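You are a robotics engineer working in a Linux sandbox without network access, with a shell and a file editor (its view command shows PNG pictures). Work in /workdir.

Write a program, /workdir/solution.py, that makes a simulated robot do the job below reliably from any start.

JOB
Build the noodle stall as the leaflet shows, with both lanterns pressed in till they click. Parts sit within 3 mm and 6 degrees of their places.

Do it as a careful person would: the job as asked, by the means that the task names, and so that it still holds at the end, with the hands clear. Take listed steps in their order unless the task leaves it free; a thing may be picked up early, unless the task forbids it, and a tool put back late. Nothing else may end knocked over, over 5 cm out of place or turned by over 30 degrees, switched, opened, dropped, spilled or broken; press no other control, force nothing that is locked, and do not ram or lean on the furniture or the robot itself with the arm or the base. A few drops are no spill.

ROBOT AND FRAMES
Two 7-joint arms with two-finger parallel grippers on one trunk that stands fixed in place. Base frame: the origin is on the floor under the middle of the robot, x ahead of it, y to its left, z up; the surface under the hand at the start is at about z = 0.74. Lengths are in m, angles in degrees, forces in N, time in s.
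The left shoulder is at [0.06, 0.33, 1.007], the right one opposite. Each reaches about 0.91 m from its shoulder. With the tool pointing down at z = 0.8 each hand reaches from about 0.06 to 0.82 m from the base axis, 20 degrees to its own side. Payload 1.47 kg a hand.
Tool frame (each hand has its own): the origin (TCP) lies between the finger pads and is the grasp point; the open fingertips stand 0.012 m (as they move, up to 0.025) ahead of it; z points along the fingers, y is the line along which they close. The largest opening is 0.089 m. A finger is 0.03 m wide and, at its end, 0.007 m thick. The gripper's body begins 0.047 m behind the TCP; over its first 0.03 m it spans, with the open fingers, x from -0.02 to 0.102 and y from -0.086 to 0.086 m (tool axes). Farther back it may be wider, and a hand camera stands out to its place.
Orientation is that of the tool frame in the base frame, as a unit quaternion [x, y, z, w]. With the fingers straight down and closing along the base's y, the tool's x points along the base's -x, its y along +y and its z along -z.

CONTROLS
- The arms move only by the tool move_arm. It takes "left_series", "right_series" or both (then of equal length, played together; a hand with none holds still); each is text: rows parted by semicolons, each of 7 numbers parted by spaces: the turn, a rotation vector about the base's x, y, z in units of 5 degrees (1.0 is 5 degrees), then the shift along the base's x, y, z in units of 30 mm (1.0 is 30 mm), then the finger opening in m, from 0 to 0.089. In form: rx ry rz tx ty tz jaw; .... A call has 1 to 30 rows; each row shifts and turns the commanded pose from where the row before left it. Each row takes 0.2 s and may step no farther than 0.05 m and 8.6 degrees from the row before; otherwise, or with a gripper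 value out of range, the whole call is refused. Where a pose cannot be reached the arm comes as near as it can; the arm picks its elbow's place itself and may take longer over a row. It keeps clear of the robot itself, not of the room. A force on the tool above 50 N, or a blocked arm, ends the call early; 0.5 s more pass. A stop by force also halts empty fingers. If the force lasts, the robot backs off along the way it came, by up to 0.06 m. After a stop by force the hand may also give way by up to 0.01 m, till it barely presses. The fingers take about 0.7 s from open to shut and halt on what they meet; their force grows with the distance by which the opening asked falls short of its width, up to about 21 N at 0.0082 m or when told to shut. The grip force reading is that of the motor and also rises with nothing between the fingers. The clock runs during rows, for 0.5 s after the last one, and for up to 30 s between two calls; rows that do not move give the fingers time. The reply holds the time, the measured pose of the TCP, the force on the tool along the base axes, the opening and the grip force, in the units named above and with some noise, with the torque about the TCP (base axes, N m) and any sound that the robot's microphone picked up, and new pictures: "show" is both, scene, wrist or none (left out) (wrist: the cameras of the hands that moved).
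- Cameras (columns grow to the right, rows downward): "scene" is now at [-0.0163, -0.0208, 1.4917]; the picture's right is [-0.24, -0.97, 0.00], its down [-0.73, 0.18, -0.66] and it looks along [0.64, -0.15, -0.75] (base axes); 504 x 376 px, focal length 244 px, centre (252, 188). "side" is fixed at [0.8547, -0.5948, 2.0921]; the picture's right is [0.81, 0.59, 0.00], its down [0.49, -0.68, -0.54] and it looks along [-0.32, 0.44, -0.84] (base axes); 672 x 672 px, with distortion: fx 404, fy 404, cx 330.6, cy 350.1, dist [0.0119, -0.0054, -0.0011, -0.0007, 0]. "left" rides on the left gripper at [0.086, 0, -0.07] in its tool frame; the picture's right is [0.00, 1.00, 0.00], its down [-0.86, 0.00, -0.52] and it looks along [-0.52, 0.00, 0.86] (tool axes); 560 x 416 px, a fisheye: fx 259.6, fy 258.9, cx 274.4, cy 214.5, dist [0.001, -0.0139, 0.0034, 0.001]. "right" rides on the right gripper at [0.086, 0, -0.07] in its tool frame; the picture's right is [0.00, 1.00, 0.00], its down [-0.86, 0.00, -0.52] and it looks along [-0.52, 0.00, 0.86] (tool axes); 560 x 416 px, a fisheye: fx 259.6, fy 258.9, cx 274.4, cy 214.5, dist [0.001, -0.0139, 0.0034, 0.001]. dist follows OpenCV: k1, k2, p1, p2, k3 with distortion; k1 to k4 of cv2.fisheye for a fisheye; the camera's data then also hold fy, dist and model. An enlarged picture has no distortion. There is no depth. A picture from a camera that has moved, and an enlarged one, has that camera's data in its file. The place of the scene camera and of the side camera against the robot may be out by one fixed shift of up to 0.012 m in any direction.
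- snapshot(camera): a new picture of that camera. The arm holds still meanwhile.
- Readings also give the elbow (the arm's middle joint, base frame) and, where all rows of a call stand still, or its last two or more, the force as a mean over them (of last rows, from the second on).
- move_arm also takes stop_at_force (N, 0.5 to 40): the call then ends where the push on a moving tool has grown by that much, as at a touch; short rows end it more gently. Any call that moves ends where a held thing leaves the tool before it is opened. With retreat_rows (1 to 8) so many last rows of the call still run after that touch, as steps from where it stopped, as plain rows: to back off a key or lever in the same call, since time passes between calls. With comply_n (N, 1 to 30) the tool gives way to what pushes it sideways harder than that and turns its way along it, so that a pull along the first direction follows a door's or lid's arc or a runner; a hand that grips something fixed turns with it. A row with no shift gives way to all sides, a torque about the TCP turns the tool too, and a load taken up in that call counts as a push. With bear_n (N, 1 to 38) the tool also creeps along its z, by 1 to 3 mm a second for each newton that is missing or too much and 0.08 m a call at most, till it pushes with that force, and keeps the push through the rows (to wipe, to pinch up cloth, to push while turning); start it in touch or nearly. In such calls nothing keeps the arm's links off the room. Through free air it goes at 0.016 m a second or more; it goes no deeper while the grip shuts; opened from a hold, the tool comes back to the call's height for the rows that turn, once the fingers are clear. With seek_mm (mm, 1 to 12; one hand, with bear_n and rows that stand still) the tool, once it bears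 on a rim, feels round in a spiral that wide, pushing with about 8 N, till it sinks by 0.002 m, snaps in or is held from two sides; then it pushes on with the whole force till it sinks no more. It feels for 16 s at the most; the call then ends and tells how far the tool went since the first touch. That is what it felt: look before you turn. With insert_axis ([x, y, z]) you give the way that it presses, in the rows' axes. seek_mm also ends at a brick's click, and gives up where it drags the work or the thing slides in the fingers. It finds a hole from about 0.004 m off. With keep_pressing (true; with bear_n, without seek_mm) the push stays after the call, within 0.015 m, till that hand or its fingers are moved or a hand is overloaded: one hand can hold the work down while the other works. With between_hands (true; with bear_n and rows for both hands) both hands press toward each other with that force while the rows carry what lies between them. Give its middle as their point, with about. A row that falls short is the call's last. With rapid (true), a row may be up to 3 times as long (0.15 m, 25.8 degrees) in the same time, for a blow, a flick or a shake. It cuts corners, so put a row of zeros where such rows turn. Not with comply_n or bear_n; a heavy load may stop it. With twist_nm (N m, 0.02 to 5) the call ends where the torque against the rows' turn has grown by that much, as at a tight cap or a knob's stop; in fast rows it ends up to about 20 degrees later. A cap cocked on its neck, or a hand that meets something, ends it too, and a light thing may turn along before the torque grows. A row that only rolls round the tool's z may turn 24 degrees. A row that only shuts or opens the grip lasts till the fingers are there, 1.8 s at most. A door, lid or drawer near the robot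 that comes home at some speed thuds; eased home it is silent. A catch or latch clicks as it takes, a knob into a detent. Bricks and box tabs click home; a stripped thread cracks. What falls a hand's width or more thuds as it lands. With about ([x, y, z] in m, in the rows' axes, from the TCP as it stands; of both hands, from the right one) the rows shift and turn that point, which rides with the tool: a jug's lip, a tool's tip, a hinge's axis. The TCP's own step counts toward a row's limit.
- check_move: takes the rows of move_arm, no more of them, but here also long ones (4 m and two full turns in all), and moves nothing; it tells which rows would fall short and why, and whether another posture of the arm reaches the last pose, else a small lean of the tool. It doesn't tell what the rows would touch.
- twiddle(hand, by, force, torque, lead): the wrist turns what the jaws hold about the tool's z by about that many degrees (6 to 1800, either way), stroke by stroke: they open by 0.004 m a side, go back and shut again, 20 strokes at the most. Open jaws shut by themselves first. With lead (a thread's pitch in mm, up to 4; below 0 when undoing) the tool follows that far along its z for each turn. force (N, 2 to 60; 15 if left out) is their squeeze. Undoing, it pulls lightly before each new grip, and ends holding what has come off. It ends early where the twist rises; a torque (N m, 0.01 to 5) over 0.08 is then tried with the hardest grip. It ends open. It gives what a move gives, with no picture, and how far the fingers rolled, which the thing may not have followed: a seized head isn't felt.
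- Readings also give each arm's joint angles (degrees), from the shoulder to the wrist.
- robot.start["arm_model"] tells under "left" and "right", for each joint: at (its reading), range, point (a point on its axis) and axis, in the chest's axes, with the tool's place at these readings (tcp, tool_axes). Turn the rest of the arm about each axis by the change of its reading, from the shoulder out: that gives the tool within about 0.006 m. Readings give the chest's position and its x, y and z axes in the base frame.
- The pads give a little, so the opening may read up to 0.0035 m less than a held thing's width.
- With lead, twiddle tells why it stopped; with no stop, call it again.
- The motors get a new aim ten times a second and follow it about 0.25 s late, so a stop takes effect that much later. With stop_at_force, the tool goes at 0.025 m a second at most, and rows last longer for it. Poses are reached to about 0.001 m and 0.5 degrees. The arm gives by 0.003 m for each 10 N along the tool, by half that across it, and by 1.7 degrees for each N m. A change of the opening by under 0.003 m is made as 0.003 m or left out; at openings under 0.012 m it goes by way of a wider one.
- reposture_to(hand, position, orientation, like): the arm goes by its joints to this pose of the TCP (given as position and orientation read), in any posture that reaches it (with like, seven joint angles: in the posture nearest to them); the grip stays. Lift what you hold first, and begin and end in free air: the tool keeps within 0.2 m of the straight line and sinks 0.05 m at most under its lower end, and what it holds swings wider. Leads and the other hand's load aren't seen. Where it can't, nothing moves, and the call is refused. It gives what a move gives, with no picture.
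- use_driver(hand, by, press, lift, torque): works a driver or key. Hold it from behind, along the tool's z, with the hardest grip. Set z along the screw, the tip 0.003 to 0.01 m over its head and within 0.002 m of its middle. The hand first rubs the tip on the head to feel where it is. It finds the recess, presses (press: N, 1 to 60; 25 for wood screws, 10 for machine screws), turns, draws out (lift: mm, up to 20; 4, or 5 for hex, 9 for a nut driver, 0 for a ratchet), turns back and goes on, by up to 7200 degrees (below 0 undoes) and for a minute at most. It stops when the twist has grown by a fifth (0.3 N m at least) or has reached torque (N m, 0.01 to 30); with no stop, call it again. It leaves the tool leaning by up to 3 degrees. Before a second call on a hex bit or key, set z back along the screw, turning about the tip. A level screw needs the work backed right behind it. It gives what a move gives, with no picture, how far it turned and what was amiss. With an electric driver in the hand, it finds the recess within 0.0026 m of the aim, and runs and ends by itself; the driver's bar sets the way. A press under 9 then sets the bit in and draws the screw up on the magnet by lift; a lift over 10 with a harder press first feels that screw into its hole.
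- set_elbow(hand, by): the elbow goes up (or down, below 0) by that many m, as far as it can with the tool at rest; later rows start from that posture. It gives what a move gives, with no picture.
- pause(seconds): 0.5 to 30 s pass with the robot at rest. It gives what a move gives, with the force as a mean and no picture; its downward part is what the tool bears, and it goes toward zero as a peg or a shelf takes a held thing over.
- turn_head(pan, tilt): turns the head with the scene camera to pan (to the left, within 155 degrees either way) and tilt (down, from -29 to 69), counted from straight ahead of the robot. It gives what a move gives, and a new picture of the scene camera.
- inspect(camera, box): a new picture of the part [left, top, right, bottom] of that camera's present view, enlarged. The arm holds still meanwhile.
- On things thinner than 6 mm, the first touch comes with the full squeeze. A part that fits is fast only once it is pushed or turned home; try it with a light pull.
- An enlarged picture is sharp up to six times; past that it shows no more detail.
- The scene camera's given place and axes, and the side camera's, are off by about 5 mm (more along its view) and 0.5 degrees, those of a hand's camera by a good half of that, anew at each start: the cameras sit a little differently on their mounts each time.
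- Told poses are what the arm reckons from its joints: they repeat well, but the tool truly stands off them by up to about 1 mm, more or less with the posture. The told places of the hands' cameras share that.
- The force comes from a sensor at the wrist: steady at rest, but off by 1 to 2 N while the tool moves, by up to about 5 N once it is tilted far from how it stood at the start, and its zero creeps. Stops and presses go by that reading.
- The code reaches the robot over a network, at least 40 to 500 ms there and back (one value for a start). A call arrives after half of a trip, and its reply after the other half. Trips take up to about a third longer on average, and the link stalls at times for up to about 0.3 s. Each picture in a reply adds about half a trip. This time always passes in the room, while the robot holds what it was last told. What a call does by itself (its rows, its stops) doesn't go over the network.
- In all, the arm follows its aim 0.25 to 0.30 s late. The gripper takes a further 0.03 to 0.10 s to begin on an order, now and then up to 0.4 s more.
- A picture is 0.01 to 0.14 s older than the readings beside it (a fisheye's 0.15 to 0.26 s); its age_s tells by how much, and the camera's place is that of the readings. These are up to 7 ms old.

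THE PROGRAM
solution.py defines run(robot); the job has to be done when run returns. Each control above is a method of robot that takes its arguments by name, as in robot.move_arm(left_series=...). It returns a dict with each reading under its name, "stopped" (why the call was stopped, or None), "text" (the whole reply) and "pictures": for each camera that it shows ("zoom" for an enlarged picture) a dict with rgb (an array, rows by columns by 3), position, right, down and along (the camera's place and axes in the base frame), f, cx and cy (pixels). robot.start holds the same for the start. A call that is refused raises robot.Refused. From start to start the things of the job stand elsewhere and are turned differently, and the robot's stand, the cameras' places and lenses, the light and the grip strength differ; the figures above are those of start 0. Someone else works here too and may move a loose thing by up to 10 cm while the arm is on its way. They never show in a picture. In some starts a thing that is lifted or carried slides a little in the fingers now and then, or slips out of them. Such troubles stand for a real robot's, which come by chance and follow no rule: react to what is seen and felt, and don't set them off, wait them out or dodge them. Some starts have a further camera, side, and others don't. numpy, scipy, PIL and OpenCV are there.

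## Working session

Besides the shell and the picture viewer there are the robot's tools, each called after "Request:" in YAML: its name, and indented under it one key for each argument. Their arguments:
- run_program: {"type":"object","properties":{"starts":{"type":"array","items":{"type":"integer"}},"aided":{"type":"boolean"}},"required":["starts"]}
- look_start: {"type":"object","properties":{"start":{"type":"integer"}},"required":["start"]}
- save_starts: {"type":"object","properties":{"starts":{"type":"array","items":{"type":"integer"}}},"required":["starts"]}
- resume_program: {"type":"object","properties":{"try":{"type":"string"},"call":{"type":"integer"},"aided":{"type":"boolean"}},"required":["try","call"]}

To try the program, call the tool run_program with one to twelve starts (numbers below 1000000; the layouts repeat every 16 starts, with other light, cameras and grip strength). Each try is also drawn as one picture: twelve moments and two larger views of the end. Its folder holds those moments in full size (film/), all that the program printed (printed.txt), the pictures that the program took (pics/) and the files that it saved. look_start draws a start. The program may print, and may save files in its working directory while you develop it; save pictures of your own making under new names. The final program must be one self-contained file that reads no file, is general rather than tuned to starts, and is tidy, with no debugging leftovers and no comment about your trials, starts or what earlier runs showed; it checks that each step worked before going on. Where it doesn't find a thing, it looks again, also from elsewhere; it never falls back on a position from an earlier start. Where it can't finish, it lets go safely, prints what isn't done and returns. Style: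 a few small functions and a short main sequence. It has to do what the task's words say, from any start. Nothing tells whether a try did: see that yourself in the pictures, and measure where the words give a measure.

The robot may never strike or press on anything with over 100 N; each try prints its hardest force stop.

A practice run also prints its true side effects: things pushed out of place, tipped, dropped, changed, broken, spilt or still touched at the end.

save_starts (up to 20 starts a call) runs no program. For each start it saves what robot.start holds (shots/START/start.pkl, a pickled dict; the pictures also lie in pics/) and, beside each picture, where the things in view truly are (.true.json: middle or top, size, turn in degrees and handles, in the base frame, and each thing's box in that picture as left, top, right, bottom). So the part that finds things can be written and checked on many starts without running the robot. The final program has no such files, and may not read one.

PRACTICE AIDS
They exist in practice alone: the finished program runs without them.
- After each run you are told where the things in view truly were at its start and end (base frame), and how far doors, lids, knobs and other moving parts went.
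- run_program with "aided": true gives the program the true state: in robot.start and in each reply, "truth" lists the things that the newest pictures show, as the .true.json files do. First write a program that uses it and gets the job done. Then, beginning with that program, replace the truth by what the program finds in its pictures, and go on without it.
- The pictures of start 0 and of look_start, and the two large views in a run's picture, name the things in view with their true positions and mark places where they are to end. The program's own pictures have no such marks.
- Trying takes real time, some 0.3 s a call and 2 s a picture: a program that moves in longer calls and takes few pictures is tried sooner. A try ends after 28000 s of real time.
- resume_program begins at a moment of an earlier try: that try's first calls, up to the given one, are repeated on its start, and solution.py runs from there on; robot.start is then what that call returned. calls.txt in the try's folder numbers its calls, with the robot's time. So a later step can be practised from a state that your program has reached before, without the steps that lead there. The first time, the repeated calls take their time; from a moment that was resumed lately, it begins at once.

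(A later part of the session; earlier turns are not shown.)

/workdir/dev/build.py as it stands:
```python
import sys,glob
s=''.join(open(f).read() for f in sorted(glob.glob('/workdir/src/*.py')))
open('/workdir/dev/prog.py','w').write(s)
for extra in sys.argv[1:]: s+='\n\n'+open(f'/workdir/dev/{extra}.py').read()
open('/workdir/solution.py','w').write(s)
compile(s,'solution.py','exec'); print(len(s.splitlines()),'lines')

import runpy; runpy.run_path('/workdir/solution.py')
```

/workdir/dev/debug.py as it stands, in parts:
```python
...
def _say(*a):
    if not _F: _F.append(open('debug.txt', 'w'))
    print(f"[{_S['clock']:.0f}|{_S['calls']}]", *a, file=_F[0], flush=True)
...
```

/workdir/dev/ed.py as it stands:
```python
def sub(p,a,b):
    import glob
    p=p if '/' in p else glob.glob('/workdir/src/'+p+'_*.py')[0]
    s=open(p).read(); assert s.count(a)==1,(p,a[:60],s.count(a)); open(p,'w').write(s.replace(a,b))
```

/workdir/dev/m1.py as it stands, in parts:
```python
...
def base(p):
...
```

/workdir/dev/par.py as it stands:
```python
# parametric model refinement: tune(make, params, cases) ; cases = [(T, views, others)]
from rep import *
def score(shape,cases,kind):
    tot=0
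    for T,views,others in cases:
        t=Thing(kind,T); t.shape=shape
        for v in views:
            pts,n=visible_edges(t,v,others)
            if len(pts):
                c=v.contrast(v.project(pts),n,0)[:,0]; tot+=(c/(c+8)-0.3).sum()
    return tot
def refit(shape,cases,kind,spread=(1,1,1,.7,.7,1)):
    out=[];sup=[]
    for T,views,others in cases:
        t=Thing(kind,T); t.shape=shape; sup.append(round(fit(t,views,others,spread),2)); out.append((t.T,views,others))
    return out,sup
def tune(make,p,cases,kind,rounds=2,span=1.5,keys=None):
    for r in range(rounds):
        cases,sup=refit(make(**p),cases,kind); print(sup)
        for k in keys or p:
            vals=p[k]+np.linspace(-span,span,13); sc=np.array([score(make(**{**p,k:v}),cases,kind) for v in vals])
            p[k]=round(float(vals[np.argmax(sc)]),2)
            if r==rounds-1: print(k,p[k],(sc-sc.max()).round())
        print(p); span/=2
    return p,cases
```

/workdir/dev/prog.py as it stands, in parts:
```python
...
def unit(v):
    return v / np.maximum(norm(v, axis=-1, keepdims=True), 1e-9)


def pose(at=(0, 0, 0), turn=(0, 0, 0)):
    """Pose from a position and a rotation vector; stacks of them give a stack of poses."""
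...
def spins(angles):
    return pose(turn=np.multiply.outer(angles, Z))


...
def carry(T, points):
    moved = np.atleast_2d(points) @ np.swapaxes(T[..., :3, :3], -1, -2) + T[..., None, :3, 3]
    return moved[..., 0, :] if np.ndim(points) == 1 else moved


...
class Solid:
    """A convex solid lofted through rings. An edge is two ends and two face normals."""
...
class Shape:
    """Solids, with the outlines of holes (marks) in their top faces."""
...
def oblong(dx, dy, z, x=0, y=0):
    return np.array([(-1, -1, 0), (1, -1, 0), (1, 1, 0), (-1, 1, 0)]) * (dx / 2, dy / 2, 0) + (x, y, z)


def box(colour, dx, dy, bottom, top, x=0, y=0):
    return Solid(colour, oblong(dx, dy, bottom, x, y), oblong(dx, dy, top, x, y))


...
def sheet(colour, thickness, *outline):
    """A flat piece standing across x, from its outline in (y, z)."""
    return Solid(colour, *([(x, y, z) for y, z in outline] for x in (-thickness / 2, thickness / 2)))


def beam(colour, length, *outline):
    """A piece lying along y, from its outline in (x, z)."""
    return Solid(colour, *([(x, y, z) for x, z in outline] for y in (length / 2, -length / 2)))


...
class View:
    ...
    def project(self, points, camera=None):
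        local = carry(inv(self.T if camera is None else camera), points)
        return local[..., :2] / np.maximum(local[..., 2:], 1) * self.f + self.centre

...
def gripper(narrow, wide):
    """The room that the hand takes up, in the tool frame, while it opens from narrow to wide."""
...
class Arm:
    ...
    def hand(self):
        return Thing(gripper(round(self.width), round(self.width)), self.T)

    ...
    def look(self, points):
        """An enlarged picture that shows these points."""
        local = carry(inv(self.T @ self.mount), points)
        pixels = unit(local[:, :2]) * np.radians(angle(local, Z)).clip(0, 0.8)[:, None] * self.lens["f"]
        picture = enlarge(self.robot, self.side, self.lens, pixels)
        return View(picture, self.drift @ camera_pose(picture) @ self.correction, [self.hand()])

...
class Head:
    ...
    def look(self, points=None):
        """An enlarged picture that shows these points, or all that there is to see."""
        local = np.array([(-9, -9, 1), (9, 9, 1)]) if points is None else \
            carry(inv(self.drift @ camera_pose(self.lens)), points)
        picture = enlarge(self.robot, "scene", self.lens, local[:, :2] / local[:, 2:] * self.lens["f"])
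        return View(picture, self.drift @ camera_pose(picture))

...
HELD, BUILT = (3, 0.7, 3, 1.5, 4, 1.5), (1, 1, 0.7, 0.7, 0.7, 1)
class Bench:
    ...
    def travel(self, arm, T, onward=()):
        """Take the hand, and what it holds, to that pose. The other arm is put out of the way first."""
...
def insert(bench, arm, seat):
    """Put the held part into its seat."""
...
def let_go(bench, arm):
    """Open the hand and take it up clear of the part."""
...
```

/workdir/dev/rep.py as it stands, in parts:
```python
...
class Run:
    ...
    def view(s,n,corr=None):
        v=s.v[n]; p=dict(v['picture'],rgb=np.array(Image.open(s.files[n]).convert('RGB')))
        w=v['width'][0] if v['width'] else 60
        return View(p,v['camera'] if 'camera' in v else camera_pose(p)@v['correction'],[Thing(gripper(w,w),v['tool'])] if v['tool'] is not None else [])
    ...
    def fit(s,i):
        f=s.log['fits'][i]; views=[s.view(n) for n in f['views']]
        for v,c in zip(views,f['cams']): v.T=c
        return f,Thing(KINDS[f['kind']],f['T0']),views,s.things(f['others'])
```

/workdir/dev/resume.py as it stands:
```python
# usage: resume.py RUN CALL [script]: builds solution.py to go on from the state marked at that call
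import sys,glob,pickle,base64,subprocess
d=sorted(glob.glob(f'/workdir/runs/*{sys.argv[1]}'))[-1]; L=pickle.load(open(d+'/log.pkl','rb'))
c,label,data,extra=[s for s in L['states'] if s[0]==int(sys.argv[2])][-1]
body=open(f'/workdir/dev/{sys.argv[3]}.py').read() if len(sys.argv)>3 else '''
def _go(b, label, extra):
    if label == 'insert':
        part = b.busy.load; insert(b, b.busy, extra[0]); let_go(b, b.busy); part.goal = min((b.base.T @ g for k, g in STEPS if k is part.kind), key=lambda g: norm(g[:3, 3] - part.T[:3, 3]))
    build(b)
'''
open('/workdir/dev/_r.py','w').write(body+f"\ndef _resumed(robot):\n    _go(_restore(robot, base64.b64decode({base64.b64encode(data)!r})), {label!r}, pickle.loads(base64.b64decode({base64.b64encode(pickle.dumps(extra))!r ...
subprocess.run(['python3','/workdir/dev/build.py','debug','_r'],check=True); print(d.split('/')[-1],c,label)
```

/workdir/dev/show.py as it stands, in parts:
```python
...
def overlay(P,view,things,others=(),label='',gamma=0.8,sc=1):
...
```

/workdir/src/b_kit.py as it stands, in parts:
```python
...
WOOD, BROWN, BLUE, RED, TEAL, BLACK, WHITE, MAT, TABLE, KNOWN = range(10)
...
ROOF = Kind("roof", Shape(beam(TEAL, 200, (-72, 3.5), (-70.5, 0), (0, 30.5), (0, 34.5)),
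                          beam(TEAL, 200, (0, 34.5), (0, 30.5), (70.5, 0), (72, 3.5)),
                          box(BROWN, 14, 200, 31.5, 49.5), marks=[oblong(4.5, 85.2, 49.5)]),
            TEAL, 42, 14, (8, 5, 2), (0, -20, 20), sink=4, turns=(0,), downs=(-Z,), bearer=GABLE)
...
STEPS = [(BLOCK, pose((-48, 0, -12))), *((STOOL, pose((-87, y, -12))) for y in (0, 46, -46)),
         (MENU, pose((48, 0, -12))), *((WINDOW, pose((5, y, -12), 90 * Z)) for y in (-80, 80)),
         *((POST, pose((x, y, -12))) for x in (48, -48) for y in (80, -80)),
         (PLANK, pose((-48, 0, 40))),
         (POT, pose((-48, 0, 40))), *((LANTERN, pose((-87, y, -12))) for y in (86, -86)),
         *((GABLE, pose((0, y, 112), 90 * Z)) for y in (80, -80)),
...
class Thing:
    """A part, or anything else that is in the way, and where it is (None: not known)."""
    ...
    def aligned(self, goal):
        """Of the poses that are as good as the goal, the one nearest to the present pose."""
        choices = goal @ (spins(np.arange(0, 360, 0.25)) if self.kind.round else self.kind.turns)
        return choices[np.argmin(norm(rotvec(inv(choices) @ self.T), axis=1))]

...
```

Request:
resume_program:
  try: "018_start15"
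  call: 697

```text
start 15: the program ran to its end; ended at 1045 s after 30 calls; force stops 0; side effects: stall curtain is still touched; picture: runs/019_start15/film.png
truly, at the start (base frame, m): stall post middle [0.68, -0.222, 0.817], turned -90.0 degrees; stall post middle [0.68, -0.282, 0.817], turned -90.0 degrees; stall post middle [0.68, -0.342, 0.817], turned -90.0 degrees; stall post middle [0.68, -0.402, 0.817], turned -90.0 degrees; peg stool middle [0.745, -0.337, 0.761], turned -36.0 degrees; peg stool middle [0.639, -0.276, 0.77], turned 153.0 degrees; peg stool middle [0.434, -0.338, 0.77], turned 0.0 degrees; menu wall middle [0.51, 0.243, 0.803], turned -90.0 degrees; window wall middle [0.462, 0.293, 0.788], turned -90.0 degrees; window wall middle [0.462, 0.193, 0.788], turned -90.0 degrees; counter block middle [0.474, -0.052, 0.775], turned -90.0 degrees; counter plank middle [0.415, -0.052, 0.762], turned -90.0 degrees; noodle pot middle [0.435, 0.107, 0.764], turned 122.0 degrees; gable beam middle [0.565, -0.282, 0.774], turned 0.0 degrees; gable beam middle [0.515, -0.282, 0.774], turned 0.0 degrees; shop curtain middle [0.462, -0.327, 0.77], turned -90.0 degrees
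truly, at the end (base frame, m): stall post middle [0.672, 0.023, 0.823], turned -71.0 degrees; stall post middle [0.576, 0.022, 0.823], turned -56.0 degrees; stall post middle [0.673, -0.138, 0.823], turned -69.0 degrees; stall post middle [0.576, -0.138, 0.823], turned -71.0 degrees; peg stool middle [0.537, -0.057, 0.776], turned 4.0 degrees; peg stool middle [0.537, -0.103, 0.776], turned 167.0 degrees; peg stool middle [0.537, -0.011, 0.776], turned -24.0 degrees; menu wall middle [0.67, -0.056, 0.809], turned -90.0 degrees; window wall middle [0.629, 0.024, 0.794], turned -179.0 degrees; window wall middle [0.629, -0.136, 0.794], turned -179.0 degrees; counter block middle [0.577, -0.057, 0.781], turned -90.0 degrees; counter plank middle [0.577, -0.058, 0.81], turned -90.0 degrees; noodle pot middle [0.577, -0.057, 0.822], turned 101.0 degrees; gable beam middle [0.625, 0.021, 0.904], turned -89.0 degrees; gable beam middle [0.625, -0.14, 0.904], turned 90.0 degrees; shop curtain middle [0.567, -0.061, 0.886], turned -90.0 degrees
```

```bash
cd /workdir; cut -c1-220 runs/019_start15/debug.txt
```

```text
[1005|699]       off by [-0.26  0.55  2.97] [-119.3, -26.3, 138.2, 86.0, 18.0, 75.6, 106.4]
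[1006|700]       joints right [-130.  -23.  153.   86.   11.   74.  111.]
[1006|704]   fit#3 curtain [0, 1, 2, 3] 0.93 moved [ 0.7  0.8 -0.8] [-0.3 -1.   0.2]
[1006|704]   fit#5 gable beam [0, 1, 2, 3] 0.85 moved [ 0.4 -0.3  0.6] [-0.1  0.6 -0.5]
[1006|704]   sight foot [ 0.98  1.21 72.39] rot [-0.15 -0.63  0.36] | seat [ 0.   -0.39  0.77]
[1011|706]     lower 47.4 F6: went 46.6 hit False f [ 0.6 -0.4 -1. ] [-57.9  -1.1 113.6] tilt 0.2 yaw -0.3
[1011|710]   fit#12 gable beam [4, 5, 6, 7] 0.79 moved [ 1.1  0.5 -0. ] [-1.2 -0.2  0. ]
[1011|710]   sight foot [-0.43 -0.91 26.06] rot [-0.03  0.78  0.09] | seat [ 0.65 -0.07  0.56]
[1019|715]     lower 19.0 F6: went 4.0 hit True f [ 0.8  0.1 -0.6] [-57.2  -0.3  99. ] tilt 0.1 yaw -0.2
[1025|720]       relax from f [-0.1 -0.5  7.5] went [-1.1  -0.59 -0.1 ] [-0.08  0.57  0.  ]
[1025|720]     press (7,) went [-0.2 -0.2 -0. ] f [ 1.1  0.1 -0.4] [-57.6  -0.5  99. ] tilt 0.1 yaw -0.2
[1042|721]     !  | the right tool went since the first touch: [0.0007, -0.0025, 0.0001]
[1044|723]       relax from f [ 0.9 -0.5  5.2] went [-1.4  -0.89 -0.01] [0.   0.32 0.32]
[1044|723]     seek (3, 6) went [ 0.18 -3.1   0.2 ] f [ 1.3 -0.2 -0.5] [-57.5  -3.6  99.2] tilt 0.2 yaw -0.3
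[1044|727]   fit#19 gable beam [8, 9, 10, 11] 0.82 moved [-0.6 -2.3 -0.1] [0.9 0.1 0.7]
[1044|727]   fit#20 gable beam [8, 9, 10, 11] 0.84 moved [-0.3 -3.5 -0.3] [-0.  -0.  -0.4]
[1044|727]   sight foot [ 0.73 -0.52 11.53] rot [-0.03  0.6  -0.11] | seat [ 0.23 -3.06  0.38]
[1044|727]   TROUBLE the curtain does not go in
[1044|727] end 237s real
```

```bash
cd /workdir/dev; cat > x.py <<'EOF'
from ed import sub
sub('/workdir/dev/resume.py',"part = b.busy.load; insert(b, b.busy, extra[0]); let_go(b, b.busy); part.goal = min((b.base.T @ g for k, g in STEPS if k is part.kind), key=lambda g: norm(g[:3, 3] - part.T[:3, 3]))",
"part = b.busy.load; goal = min((b.base.T @ g for k, g in STEPS if k is part.kind), key=lambda g: norm(g[:3, 3] - extra[0][:3, 3])); insert(b, b.busy, Thing(part.kind, extra[0]).aligned(goal)); let_go(b, b.busy); part.goal = goal")
EOF
python3 x.py; python3 resume.py 018_start15 697
```

```text
1379 lines
018_start15 697 insert
```

Request:
resume_program:
  try: "018_start15"
  call: 697

```text
start 15: the program ran to its end; ended at 1094 s after 65 calls; force stops 0; side effects: stall roof is still touched; picture: runs/020_start15/film.png
truly, at the start (base frame, m): stall post middle [0.68, -0.222, 0.817], turned -90.0 degrees; stall post middle [0.68, -0.282, 0.817], turned -90.0 degrees; stall post middle [0.68, -0.342, 0.817], turned -90.0 degrees; stall post middle [0.68, -0.402, 0.817], turned -90.0 degrees; peg stool middle [0.745, -0.337, 0.761], turned -36.0 degrees; peg stool middle [0.639, -0.276, 0.77], turned 153.0 degrees; peg stool middle [0.434, -0.338, 0.77], turned 0.0 degrees; menu wall middle [0.51, 0.243, 0.803], turned -90.0 degrees; window wall middle [0.462, 0.293, 0.788], turned -90.0 degrees; window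 wall middle [0.462, 0.193, 0.788], turned -90.0 degrees; counter block middle [0.474, -0.052, 0.775], turned -90.0 degrees; counter plank middle [0.415, -0.052, 0.762], turned -90.0 degrees; noodle pot middle [0.435, 0.107, 0.764], turned 122.0 degrees; gable beam middle [0.565, -0.282, 0.774], turned 0.0 degrees; gable beam middle [0.515, -0.282, 0.774], turned 0.0 degrees; shop curtain middle [0.462, -0.327, 0.77], turned -90.0 degrees
truly, at the end (base frame, m): stall post middle [0.672, 0.025, 0.823], turned -72.0 degrees; stall post middle [0.576, 0.024, 0.823], turned -57.0 degrees; stall post middle [0.673, -0.135, 0.823], turned -70.0 degrees; stall post middle [0.577, -0.136, 0.823], turned -70.0 degrees; peg stool middle [0.537, -0.057, 0.776], turned 4.0 degrees; peg stool middle [0.537, -0.103, 0.776], turned 167.0 degrees; peg stool middle [0.537, -0.011, 0.776], turned -24.0 degrees; menu wall middle [0.67, -0.056, 0.809], turned -90.0 degrees; window wall middle [0.629, 0.024, 0.794], turned -179.0 degrees; window wall middle [0.629, -0.136, 0.794], turned -179.0 degrees; counter block middle [0.577, -0.057, 0.781], turned -90.0 degrees; counter plank middle [0.577, -0.056, 0.81], turned -90.0 degrees; noodle pot middle [0.577, -0.057, 0.822], turned 101.0 degrees; gable beam middle [0.624, 0.026, 0.904], turned -90.0 degrees; gable beam middle [0.626, -0.134, 0.904], turned 90.0 degrees; shop curtain middle [0.565, -0.055, 0.876], turned -90.0 degrees
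```

```bash
cd /workdir; cut -c1-220 runs/020_start15/debug.txt
```

```text
[1005|699]       off by [-0.46  0.36  3.12] [-118.9, -25.8, 138.2, 86.7, 17.7, 75.0, 106.6]
[1006|700]       joints right [-126.  -23.  148.   87.   13.   74.  110.]
[1006|704]   fit#3 curtain [0, 1, 2, 3] 0.93 moved [ 0.5  1.2 -0.9] [-0.2 -0.8  0.2]
[1006|704]   fit#5 gable beam [0, 1, 2, 3] 0.88 moved [ 0.7 -0.4  0.5] [-0.4  0.7 -0.6]
[1006|704]   fit#6 gable beam [0, 1, 2, 3] 0.79 moved [-0.2 -0.6  0. ] [ 0.8  0.5 -0.2]
[1006|704]   sight foot [ 1.16  1.92 70.54] rot [-0.12 -0.61  0.27] | seat [ 0.01 -0.63  0.7 ]
[1011|706]     lower 45.5 F6: went 46.1 hit False f [ 0.7  0.1 -1. ] [-60.1  -0.4 113. ] tilt 0.2 yaw -0.0
[1011|710]   fit#12 gable beam [4, 5, 6, 7] 0.81 moved [0.3 0.6 0.1] [-1.   0.1 -0.2]
[1011|710]   sight foot [-0.55 -0.51 24.51] rot [0.03 0.89 0.13] | seat [ 0.14 -0.28  0.65]
[1022|715]     lower 19.0 F6: went 14.4 hit True f [ 0.7 -0.1 -0.2] [-59.7  -0.4  89.4] tilt 0.1 yaw -0.3
[1022|719]   fit#17 curtain [8, 9, 10, 11] 0.96 moved [ 0.1  0.2 -0.6] [-0.2  0.1 -0.1]
[1022|719]   fit#19 gable beam [8, 9, 10, 11] 0.82 moved [0.7 0.  0. ] [-0.4 -0.2 -0. ]
[1022|719]   sight foot [-0.16 -0.25  0.28] rot [-0.1   0.17 -0.2 ] | seat [ 0.44 -0.05  0.59]
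[1027|722]       off by [ 1.17 -0.16 -1.37] [-124.3, -24.7, 146.0, 91.0, 14.8, 69.5, 108.8]
[1028|727] STEP roof [  0.  -0. 132.] tilt 0.0 yaw -0.0
[1036|729]       off by [-3.4   0.36 -2.03] [-154.3, 54.4, 134.9, 137.3, -17.8, 77.6, 119.0]
[1037|730]     !  | right hand out of reach, approached as far as the arm can: row 1
[1037|730]       elbow moved tool [0.3 0.2 0. ] [-154.3, 54.4, 134.9, 137.3, -17.8, 77.6, 119.0] [-172.4, 42.9, 145.3, 137.8, -3.6, 74.5, 104.8]
[1037|730]       joints right [-172.   43.  145.  138.   -4.   74.  105.]
[1038|731]     !  | left hand out of reach, approached as far as the arm can: row 1
[1038|731]       elbow moved tool [-0.2  0.2 -0.1] 0 [-173.0, 51.2, 135.5, 135.4, -12.9, 83.9, 96.6]
[1044|733]       off by [-0.22 -1.77 -0.7 ] [-36.8, 47.2, 49.7, 86.4, -26.7, 63.4, 112.3]
[1045|735]   fit#25 roof [16] 0.90 moved [ 2.4 -0.8 -0.3] [ 0.5 -0.8 -0.3]
[1052|739]     shut left 13.9 [ 49.  361.4  37.1] tilt 10.8 yaw 96.4 roll -99 f [ 1.4 -0.2  0. ]
[1060|742]       off by [-1.04 -0.03  1.51] [15.9, 44.1, 28.9, 57.5, -11.6, 76.0, 128.7]
[1060|742]       joints left [ 16.  44.  29.  58. -12.  76. 129.]
[1060|744]     corrected left [-1.05 -1.34  0.03] [ 0.06  0.   -0.02]
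[1060|746]   fit#29 roof [17, 18, 19, 20] 0.70 moved [ 0.7  0.7 -0.6] [ 0.1  0.4 -0.2]
[1060|746]   fit#32 gable beam [17, 18, 19, 20] 0.92 moved [ 0.6  0.7 -0.4] [-0.2  0.2  0.2]
[1060|746]   sight foot [-2.33 -0.79 23.01] rot [ 0.02  0.27 -0.13] | seat [ 0.77 -0.12  0.41]
[1066|748]     lower 13.0 F6: went 7.0 hit True f [0.6 0.3 0.1] [  1.6   0.5 134. ] tilt 0.5 yaw -0.1
[1072|753]       relax from f [0.6 0.4 5.4] went [0.2 0.  1.1] [0.49 0.01 0.08]
[1072|753]     press (7,) went [ 0.2 -0.3  0.9] f [ 0.8  0.4 -1.5] [  1.7   0.6 134.9] tilt 0.9 yaw -0.1
[1089|754]     !  | the left tool went since the first touch: [0.001, 0.0021, -0.0003]
[1093|758]       relax from f [0.3 0.1 5. ] went [-0.6  0.7  1. ] [0.56 0.15 0.8 ]
[1093|758]     seek (3, 6) went [ 0.01  3.   -0.1 ] f [ 0.7  0.1 -1.1] [  1.6   3.8 134.8] tilt 1.0 yaw -0.3
[1093|762]   fit#38 gable beam [21, 22, 23, 24] 0.82 moved [-0.1  1.   0.1] [ 0.2  0.1 -1.1]
[1093|762]   fit#39 gable beam [21, 22, 23, 24] 0.87 moved [0.5 1.4 0.7] [-0.3  0.1  0.3]
[1093|762]   sight foot [1.1  2.39 2.62] rot [ 0.98 -0.79 -0.23] | seat [1.02 1.05 0.78]
[1093|762]   TROUBLE the roof does not go in
[1093|762] end 131s real
```

```bash
cd /workdir/dev; python3 - <<'EOF'
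from rep import *
r=Run('020_start15'); ims=[]
for i,ns in ((30,(18,19)),(37,(22,23))):
    f,t,views,others=r.fit(i); t.T=f['T']; print(f['kind'])
    for v in views:
        if v.n in ns if hasattr(v,'n') else True: pass
    for v,n in zip(views,f['views']):
        if n in ns: ims.append(overlay(P,v,[t],others,str(n),gamma=0.55))
sheet(ims,2)
EOF
```

```text
roof
roof
```

View /workdir/v.png

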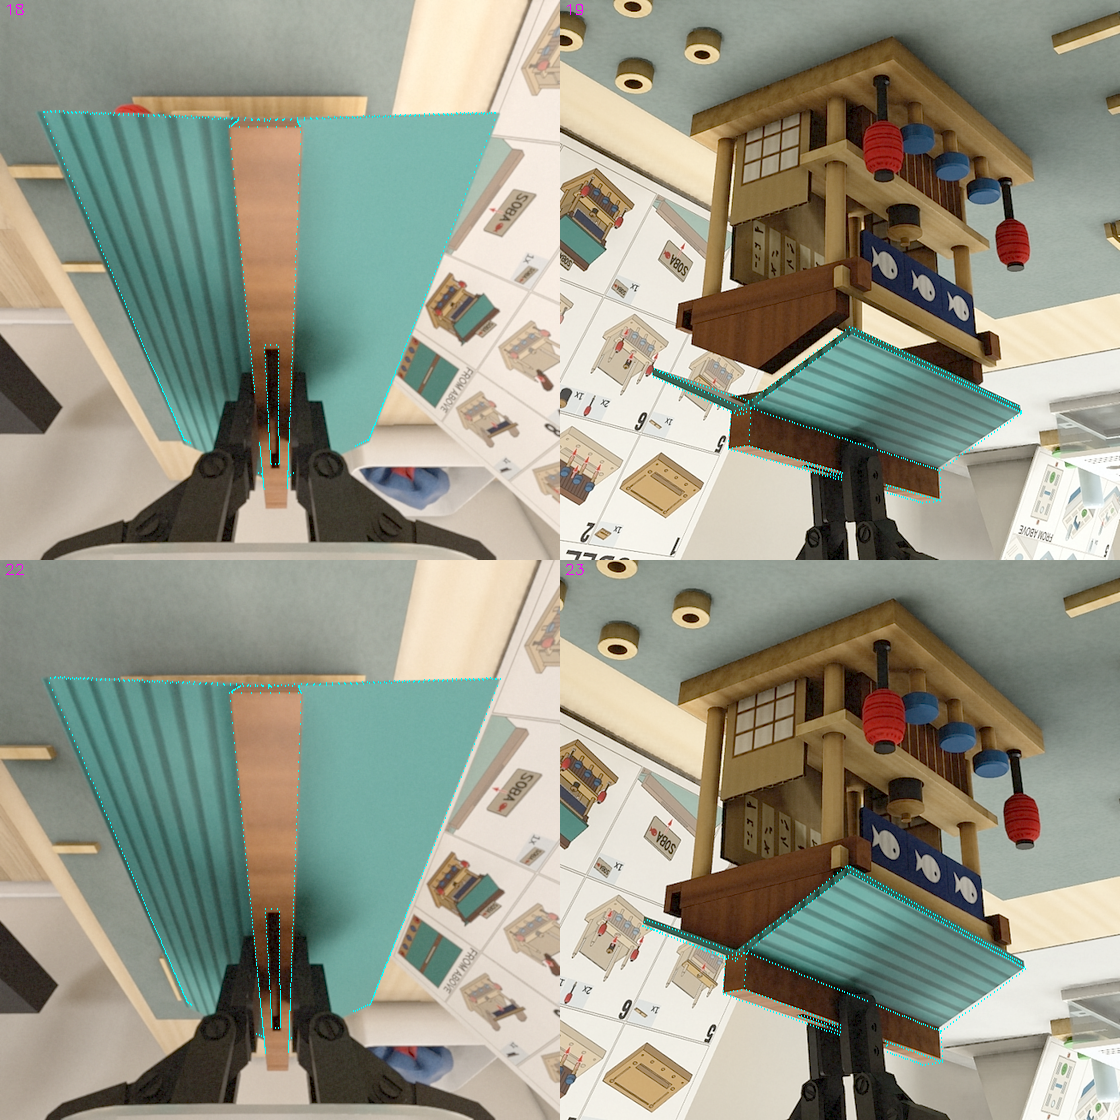

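```bash
cd /workdir/dev; python3 - <<'EOF'
from rep import *
r=Run('020_start15')
def crop(n,x,y,h=56):
    v=r.view(n); im=(255*(v.rgb/255)**0.55).astype(np.uint8); x=min(max(x,h),560-h); y=min(max(y,h),560-h); return cv2.resize(im[y-h:y+h,x-h:x+h],(560,560),interpolation=cv2.INTER_CUBIC)
sheet([crop(19,190,380,100),crop(23,190,370,100)],2)
EOF
```

```text
(no output)
```

View /workdir/v.png

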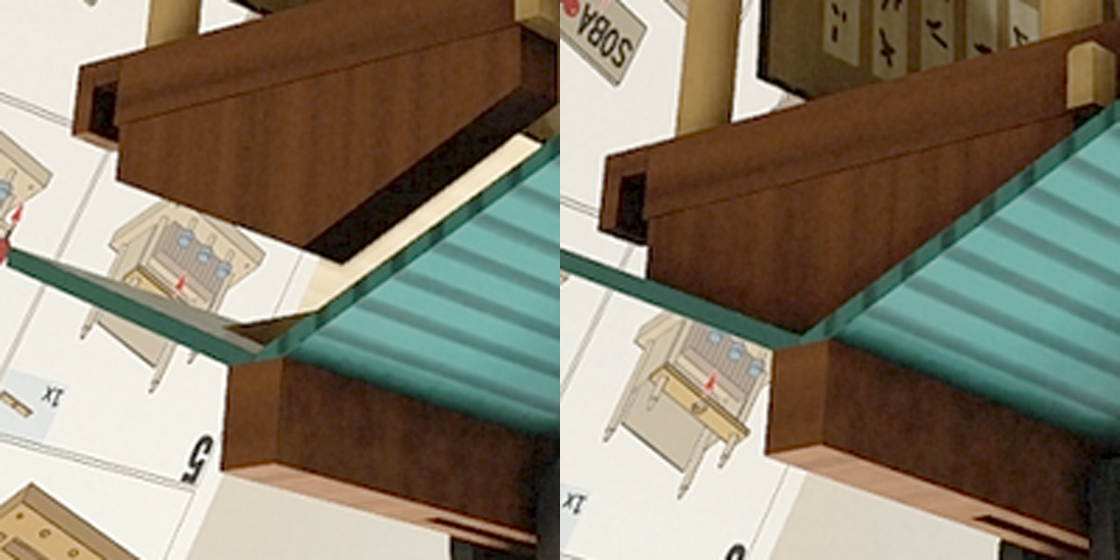

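```bash
cd /workdir/dev; cat > m8.py <<'EOF'
def _go(b, label, extra):
    arm = b.busy; other = [a for a in b.arms if a is not arm][0]; part = arm.load
    eye = (other.T @ other.mount)[:3, 3]; _say('eye', eye, (other.T @ other.mount)[:3, 2])
    for yaw, tilt in ((0, 50), (35, 50), (-35, 50), (0, 25)):
        at = carry(b.base.T, (-170, -60, 270))
        R = pose(turn=-tilt * X) @ spins(yaw)
        T = pose(at) @ R @ inv(arm.hold)
        try:
            b.travel(arm, T)
        except Trouble:
            continue
        views = [other.look(part.corners), arm.look(part.corners), b.head.look(part.corners)]
        for v in views: v.screens = [arm.hand()]
        _say('fit', fit(part, views, [], HELD, arm.T))
EOF
python3 resume.py 020_start15 740 m8
```

```text
1388 lines
020_start15 740 insert
```

Request:
resume_program:
  try: "020_start15"
  call: 740

```text
start 15: the program ran to its end; ended at 1074 s after 20 calls; force stops 0; side effects: stall roof is still touched; picture: runs/021_start15/film.png
truly, at the start (base frame, m): stall post middle [0.68, -0.222, 0.817], turned -90.0 degrees; stall post middle [0.68, -0.282, 0.817], turned -90.0 degrees; stall post middle [0.68, -0.342, 0.817], turned -90.0 degrees; stall post middle [0.68, -0.402, 0.817], turned -90.0 degrees; peg stool middle [0.745, -0.337, 0.761], turned -36.0 degrees; peg stool middle [0.639, -0.276, 0.77], turned 153.0 degrees; peg stool middle [0.434, -0.338, 0.77], turned 0.0 degrees; menu wall middle [0.51, 0.243, 0.803], turned -90.0 degrees; window wall middle [0.462, 0.293, 0.788], turned -90.0 degrees; window wall middle [0.462, 0.193, 0.788], turned -90.0 degrees; counter block middle [0.474, -0.052, 0.775], turned -90.0 degrees; counter plank middle [0.415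, -0.052, 0.762], turned -90.0 degrees; noodle pot middle [0.435, 0.107, 0.764], turned 122.0 degrees; gable beam middle [0.565, -0.282, 0.774], turned 0.0 degrees; gable beam middle [0.515, -0.282, 0.774], turned 0.0 degrees; shop curtain middle [0.462, -0.327, 0.77], turned -90.0 degrees
truly, at the end (base frame, m): stall post middle [0.672, 0.024, 0.823], turned -71.0 degrees; stall post middle [0.576, 0.023, 0.823], turned -56.0 degrees; stall post middle [0.673, -0.136, 0.823], turned -69.0 degrees; stall post middle [0.577, -0.137, 0.823], turned -70.0 degrees; peg stool middle [0.537, -0.057, 0.776], turned 4.0 degrees; peg stool middle [0.537, -0.103, 0.776], turned 167.0 degrees; peg stool middle [0.537, -0.011, 0.776], turned -24.0 degrees; menu wall middle [0.67, -0.056, 0.809], turned -90.0 degrees; window wall middle [0.629, 0.024, 0.794], turned -179.0 degrees; window wall middle [0.629, -0.136, 0.794], turned -179.0 degrees; counter block middle [0.577, -0.057, 0.781], turned -90.0 degrees; counter plank middle [0.577, -0.057, 0.81], turned -90.0 degrees; noodle pot middle [0.577, -0.056, 0.822], turned 98.0 degrees; gable beam middle [0.624, 0.023, 0.904], turned -90.0 degrees; gable beam middle [0.625, -0.137, 0.904], turned 90.0 degrees; shop curtain middle [0.565, -0.057, 0.876], turned -90.0 degrees
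```

```bash
cd /workdir/dev; cut -c1-200 ../runs/021_start15/debug.txt | grep -v "no reach" | tail -20; python3 - <<'EOF'
from rep import *
r=Run('021_start15'); ims=[]
for i in range(len(r.log['fits'])):
    f,t,views,others=r.fit(i); t.T=f['T']
    ims.append(overlay(P,views[0],[t],others,str(i),gamma=0.5))
sheet(ims,2)
EOF
```

```text
[0|740] eye [ 284.23 -545.36 1073.04] [ 0.44  0.64 -0.63]
[1060|742]       off by [0.14 1.57 1.61] [-22.4, -5.0, 51.7, 121.1, 76.7, 54.3, 75.3]
[1060|742]       joints left [-22.  -5.  52. 121.  77.  54.  75.]
[1060|745]   fit#0 roof [0, 1, 2] 0.64 moved [ 0.6  0.3 -0.4] [-0.1 -0.2 -0.2]
[1060|745] fit 0.635091496232508
[1064|747]       joints left [-26. -11.  56. 124.  81.  50. 109.]
[1064|750]   fit#1 roof [3, 4, 5] 0.65 moved [-0.3  0.5 -0.6] [ 0.1 -0.2 -0.1]
[1064|750] fit 0.6506024096385542
[1069|752]       joints left [-24.   2.  54. 116.  67.  58.  45.]
[1069|755]   fit#2 roof [6, 7, 8] 0.58 moved [ 1.1  0.2 -0.2] [ 0.3  0.6 -1.1]
[1069|755] fit 0.5758073344280241
[1073|757]       joints left [-17.   3.  56. 106.  31.  53. 114.]
[1073|760]   fit#3 roof [9, 10, 11] 0.54 moved [0.6 0.6 0.1] [-0.  -0.1 -0.3]
[1073|760] fit 0.540084388185654
[1073|760] end 72s real
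```

View /workdir/v.png

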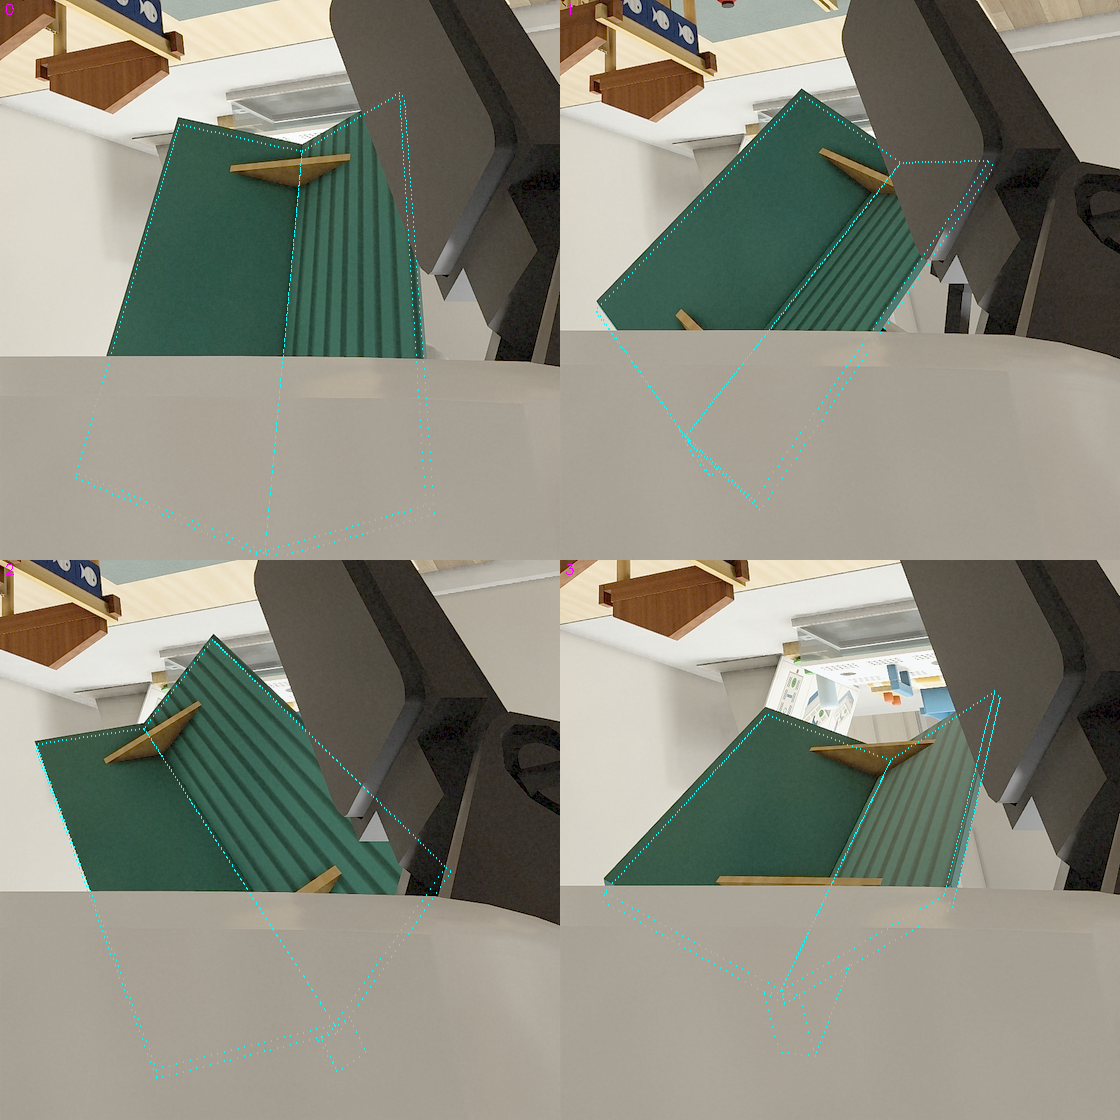

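```bash
cd /workdir/dev; cat > t13.py <<'EOF'
from par import *
r=Run('021_start15'); cases=[]
for i in range(4):
    f,t,views,others=r.fit(i)
    own=r.log['views'][3*i]; 
    views[0].screens=[Thing(gripper(88,88),views[0].T@inv(pose((86,0,-70))@np.array([[0,-.857,-.515,0],[1,0,0,0],[0,-.515,.857,0],[0,0,0,1]])))]
    cases.append((f['T'],views,[]))
def tri(obs):
    A=np.zeros((3,3));b=np.zeros(3)
    for i,u in obs:
        T,v=cases[i][0],cases[i][1][0]; C=inv(T)@v.T; d=unit(C[:3,:3]@np.r_[(np.array(u)-v.centre)/v.f,1]); M=np.eye(3)-np.outer(d,d); A+=M;b+=M@C[:3,3]
    return np.linalg.solve(A,b)
print(tri([(0,(231,168)),(1,(261,150)),(2,(106,203)),(3,(251,188))]),tri([(0,(350,157)),(2,(200,143)),(3,(374,181))]),tri([(1,(117,313)),(3,(158,318))]),tri([(2,(340,308)),(3,(321,320))]))
def make(ex,ez,bx,top,und,yo,yi,w,zb,rb,rt):
    rib=lambda s: Solid(WOOD,*([(x,y,z) for x,z in [(-w,zb),(w,zb),(w,zb+0.8),(0,zb+0.8+0.42*w),(-w,zb+0.8)]] for y in sorted((s*yo,s*yi))[::-1]))
    return Shape(beam(TEAL,200,(-ex,ez),(-bx,0),(0,und),(0,top)),beam(TEAL,200,(0,top),(0,und),(bx,0),(ex,ez)),box(BROWN,14,200,rb,rt),rib(1),rib(-1),marks=[oblong(4.5,85.2,rt)])
r2=Run('020_start15')
for i in (25,30):
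    f,t,views,others=r2.fit(i); cases.append((f['T'],views,others))
p,cases=tune(make,dict(ex=72,ez=3.5,bx=70.5,top=34,und=30,yo=72,yi=68,w=35,zb=15,rb=31.5,rt=49.5),cases,ROOF,3,span=2.4)
ims=[]
for T,views,others in cases[:4]:
    t=Thing(ROOF,T); t.shape=make(**p); im=overlay(P,views[0],[t],others,gamma=0.5,sc=2); u=(views[0].project(carry(T,(0,70,15)))*2).astype(int); ims.append(im[u[1]-120:u[1]+120,u[0]-200:u[0]+200])
sheet(ims,2)
EOF
python3 t13.py
```

```text
[34.22 69.77 11.87] [-37.41  69.33  12.34] [ 34.67 -66.76  11.14] [-38.08 -68.03  10.89]
[0.76, 0.8, 0.68, 0.75, 0.89, 0.7]
{'ex': 72.0, 'ez': 3.9, 'bx': 71.7, 'top': 34.0, 'und': 30.4, 'yo': 71.2, 'yi': 70.4, 'w': 32.6, 'zb': 14.6, 'rb': 31.1, 'rt': 49.5}
[0.81, 0.81, 0.74, 0.84, 0.9, 0.77]Traceback (most recent call last):
  File "/workdir/dev/t13.py", line 20, in <module>
    p,cases=tune(make,dict(ex=72,ez=3.5,bx=70.5,top=34,und=30,yo=72,yi=68,w=35,zb=15,rb=31.5,rt=49.5),cases,ROOF,3,span=2.4)
            ~~~~^^^^^^^^^^^^^^^^^^^^^^^^^^^^^^^^^^^^^^^^^^^^^^^^^^^^^^^^^^^^^^^^^^^^^^^^^^^^^^^^^^^^^^^^^^^^^^^^^^^^^^^^^^^^
  File "/workdir/dev/par.py", line 21, in tune
    vals=p[k]+np.linspace(-span,span,13); sc=np.array([score(make(**{**p,k:v}),cases,kind) for v in vals])
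                                                             ~~~~^^^^^^^^^^^^^
  File "/workdir/dev/t13.py", line 16, in make
    return Shape(beam(TEAL,200,(-ex,ez),(-bx,0),(0,und),(0,top)),beam(TEAL,200,(0,top),(0,und),(bx,0),(ex,ez)),box(BROWN,14,200,rb,rt),rib(1),rib(-1),marks=[oblong(4.5,85.2,rt)])
                                                                                                                                       ~~~^^^
  File "/workdir/dev/t13.py", line 15, in <lambda>
    rib=lambda s: Solid(WOOD,*([(x,y,z) for x,z in [(-w,zb),(w,zb),(w,zb+0.8),(0,zb+0.8+0.42*w),(-w,zb+0.8)]] for y in sorted((s*yo,s*yi))[::-1]))
                  ~~~~~^^^^^^^^^^^^^^^^^^^^^^^^^^^^^^^^^^^^^^^^^^^^^^^^^^^^^^^^^^^^^^^^^^^^^^^^^^^^^^^^^^^^^^^^^^^^^^^^^^^^^^^^^^^^^^^^^^^^^^^^^^^
  File "/workdir/dev/prog.py", line 91, in __init__
    self.hull = ConvexHull(self.corners)
                ~~~~~~~~~~^^^^^^^^^^^^^^
  File "scipy/spatial/_qhull.pyx", line 2492, in scipy.spatial._qhull.ConvexHull.__init__
  File "scipy/spatial/_qhull.pyx", line 356, in scipy.spatial._qhull._Qhull.__init__
scipy.spatial._qhull.QhullError: QH6154 Qhull precision error: Initial simplex is flat (facet 1 is coplanar with the interior point)

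While executing:  | qhull i Qt
Options selected for Qhull 2020.2.r 2020/08/31:
  run-id 905681570  incidence  Qtriangulate  _pre-merge  _zero-centrum
  _max-width 65  Error-roundoff 9.8e-14  _one-merge 6.8e-13
  _near-inside 3.4e-12  Visible-distance 2e-13  U-max-coplanar 2e-13
  Width-outside 3.9e-13  _wide-facet 1.2e-12  _maxoutside 7.8e-13

The input to qhull appears to be less than 3 dimensional, or a
computation has overflowed.

Qhull could not construct a clearly convex simplex from points:
- p2(v4):    33    70    15
- p3(v3):     0    70    29
- p1(v2):    33    70    15
- p0(v1):   -33    70    15

The center point is coplanar with a facet, or a vertex is coplanar
with a neighboring facet.  The maximum round off error for
computing distances is 9.8e-14.  The center point, facets and distances
to the center point are as follows:

center point     8.15     70.4    18.42

facet p3 p1 p0 distance=    0
facet p2 p1 p0 distance=    0
facet p2 p3 p0 distance=    0
facet p2 p3 p1 distance=    0

These points either have a maximum or minimum x-coordinate, or
they maximize the determinant for k coordinates.  Trial points
are first selected from points that maximize a coordinate.

The min and max coordinates for each dimension are:
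  0:     -32.6      32.6  difference= 65.2
  1:      70.4      70.4  difference=    0
  2:      14.6     29.09  difference= 14.49

If the input should be full dimensional, you have several options that
may determine an initial simplex:
  - use 'QJ'  to joggle the input and make it full dimensional
  - use 'QbB' to scale the points to the unit cube
  - use 'QR0' to randomly rotate the input for different maximum points
  - use 'Qs'  to search all points for the initial simplex
  - use 'En'  to specify a maximum roundoff error less than 9.8e-14.
  - trace execution with 'T3' to see the determinant for each point.

If the input is lower dimensional:
  - use 'QJ' to joggle the input and make it full dimensional
  - use 'Qbk:0Bk:0' to delete coordinate k from the input.  You should
    pick the coordinate with the least range.  The hull will have the
    correct topology.
  - determine the flat containing the points, rotate the points
    into a coordinate plane, and delete the other coordinates.
  - add one or more points to make the input full dimensional.
```

View /workdir/v.png

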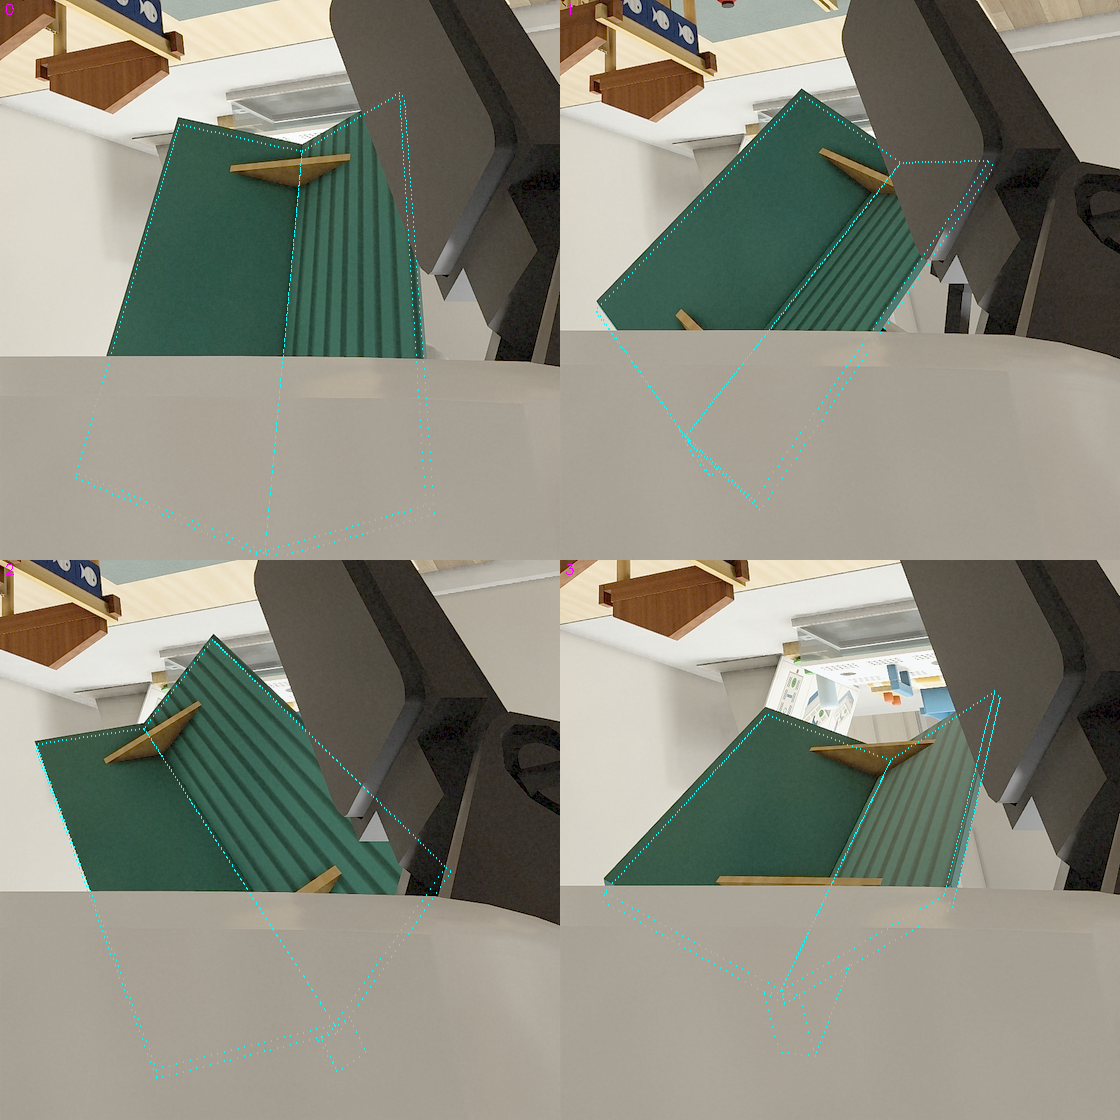

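```bash
cd /workdir/dev; sed -i 's/def make(ex,ez,bx,top,und,yo,yi,w,zb,rb,rt):/def make(ex,ez,bx,top,und,yo,th,w,zb,rb,rt):\n    yi=yo-th/; s/dict(ex=72,ez=3.5,bx=70.5,top=34,und=30,yo=72,yi=68,w=35,zb=15,rb=31.5,rt=49.5),cases,ROOF,3,span=2.4/dict(ex=72,ez=3.7,bx=70.5,top=34,und=29.8,yo=71.3,th=4.5,w=36,zb=12,rb=31.1,rt=49.5),cases,ROOF,3,span=1.5/' t13.py; python3 t13.py 2>&1 | tail -14
```

```text
{'ex': 71.88, 'ez': 3.83, 'bx': 72.12, 'top': 33.62, 'und': 30.8, 'yo': 72.67, 'th': 4.5, 'w': 36.75, 'zb': 12.0, 'rb': 30.6, 'rt': 49.12}
[0.8, 0.82, 0.77, 0.84, 0.89, 0.79]
ex 71.88 [-40. -29. -20. -14.  -7.  -4.   0.  -3.  -6. -11. -23. -35. -52.]
ez 3.71 [ -7.  -2.  -3.  -0.   0.  -2.  -3.  -7. -13. -20. -28. -39. -49.]
bx 72.0 [-8. -7. -5. -3.  0. -0. -1. -3. -5. -3. -6. -6. -7.]
top 33.62 [  -1.   -4.   -6.   -7.   -5.   -4.    0.   -3.   -5.   -4. -124. -122. -124.]
und 30.74 [-3. -4. -4. -2. -2.  0. -1. -2. -7. -6. -8. -9. -8.]
yo 72.92 [-7. -6. -5. -4. -3. -2. -2. -1. -1. -0.  0. -1. -1.]
th 4.19 [-2.  0. -4. -2. -1. -1. -1. -4. -3. -3. -3. -3. -7.]
w 36.44 [-4.  0. -6. -2. -3. -3. -1. -4. -4. -6. -3. -6. -4.]
zb 12.0 [-7. -5. -4. -3. -1. -1.  0. -0. -0. -1. -1. -1. -2.]
rb 30.6 [-125. -126. -124.   -1.   -0.   -1.    0.   -2.   -5.   -6.   -8.  -12.  -15.]
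rt 49.12 [-25. -19. -11.  -7.  -4.  -2.   0.  -3.  -4.  -6. -10. -17. -23.]
{'ex': 71.88, 'ez': 3.71, 'bx': 72.0, 'top': 33.62, 'und': 30.74, 'yo': 72.92, 'th': 4.19, 'w': 36.44, 'zb': 12.0, 'rb': 30.6, 'rt': 49.12}
```

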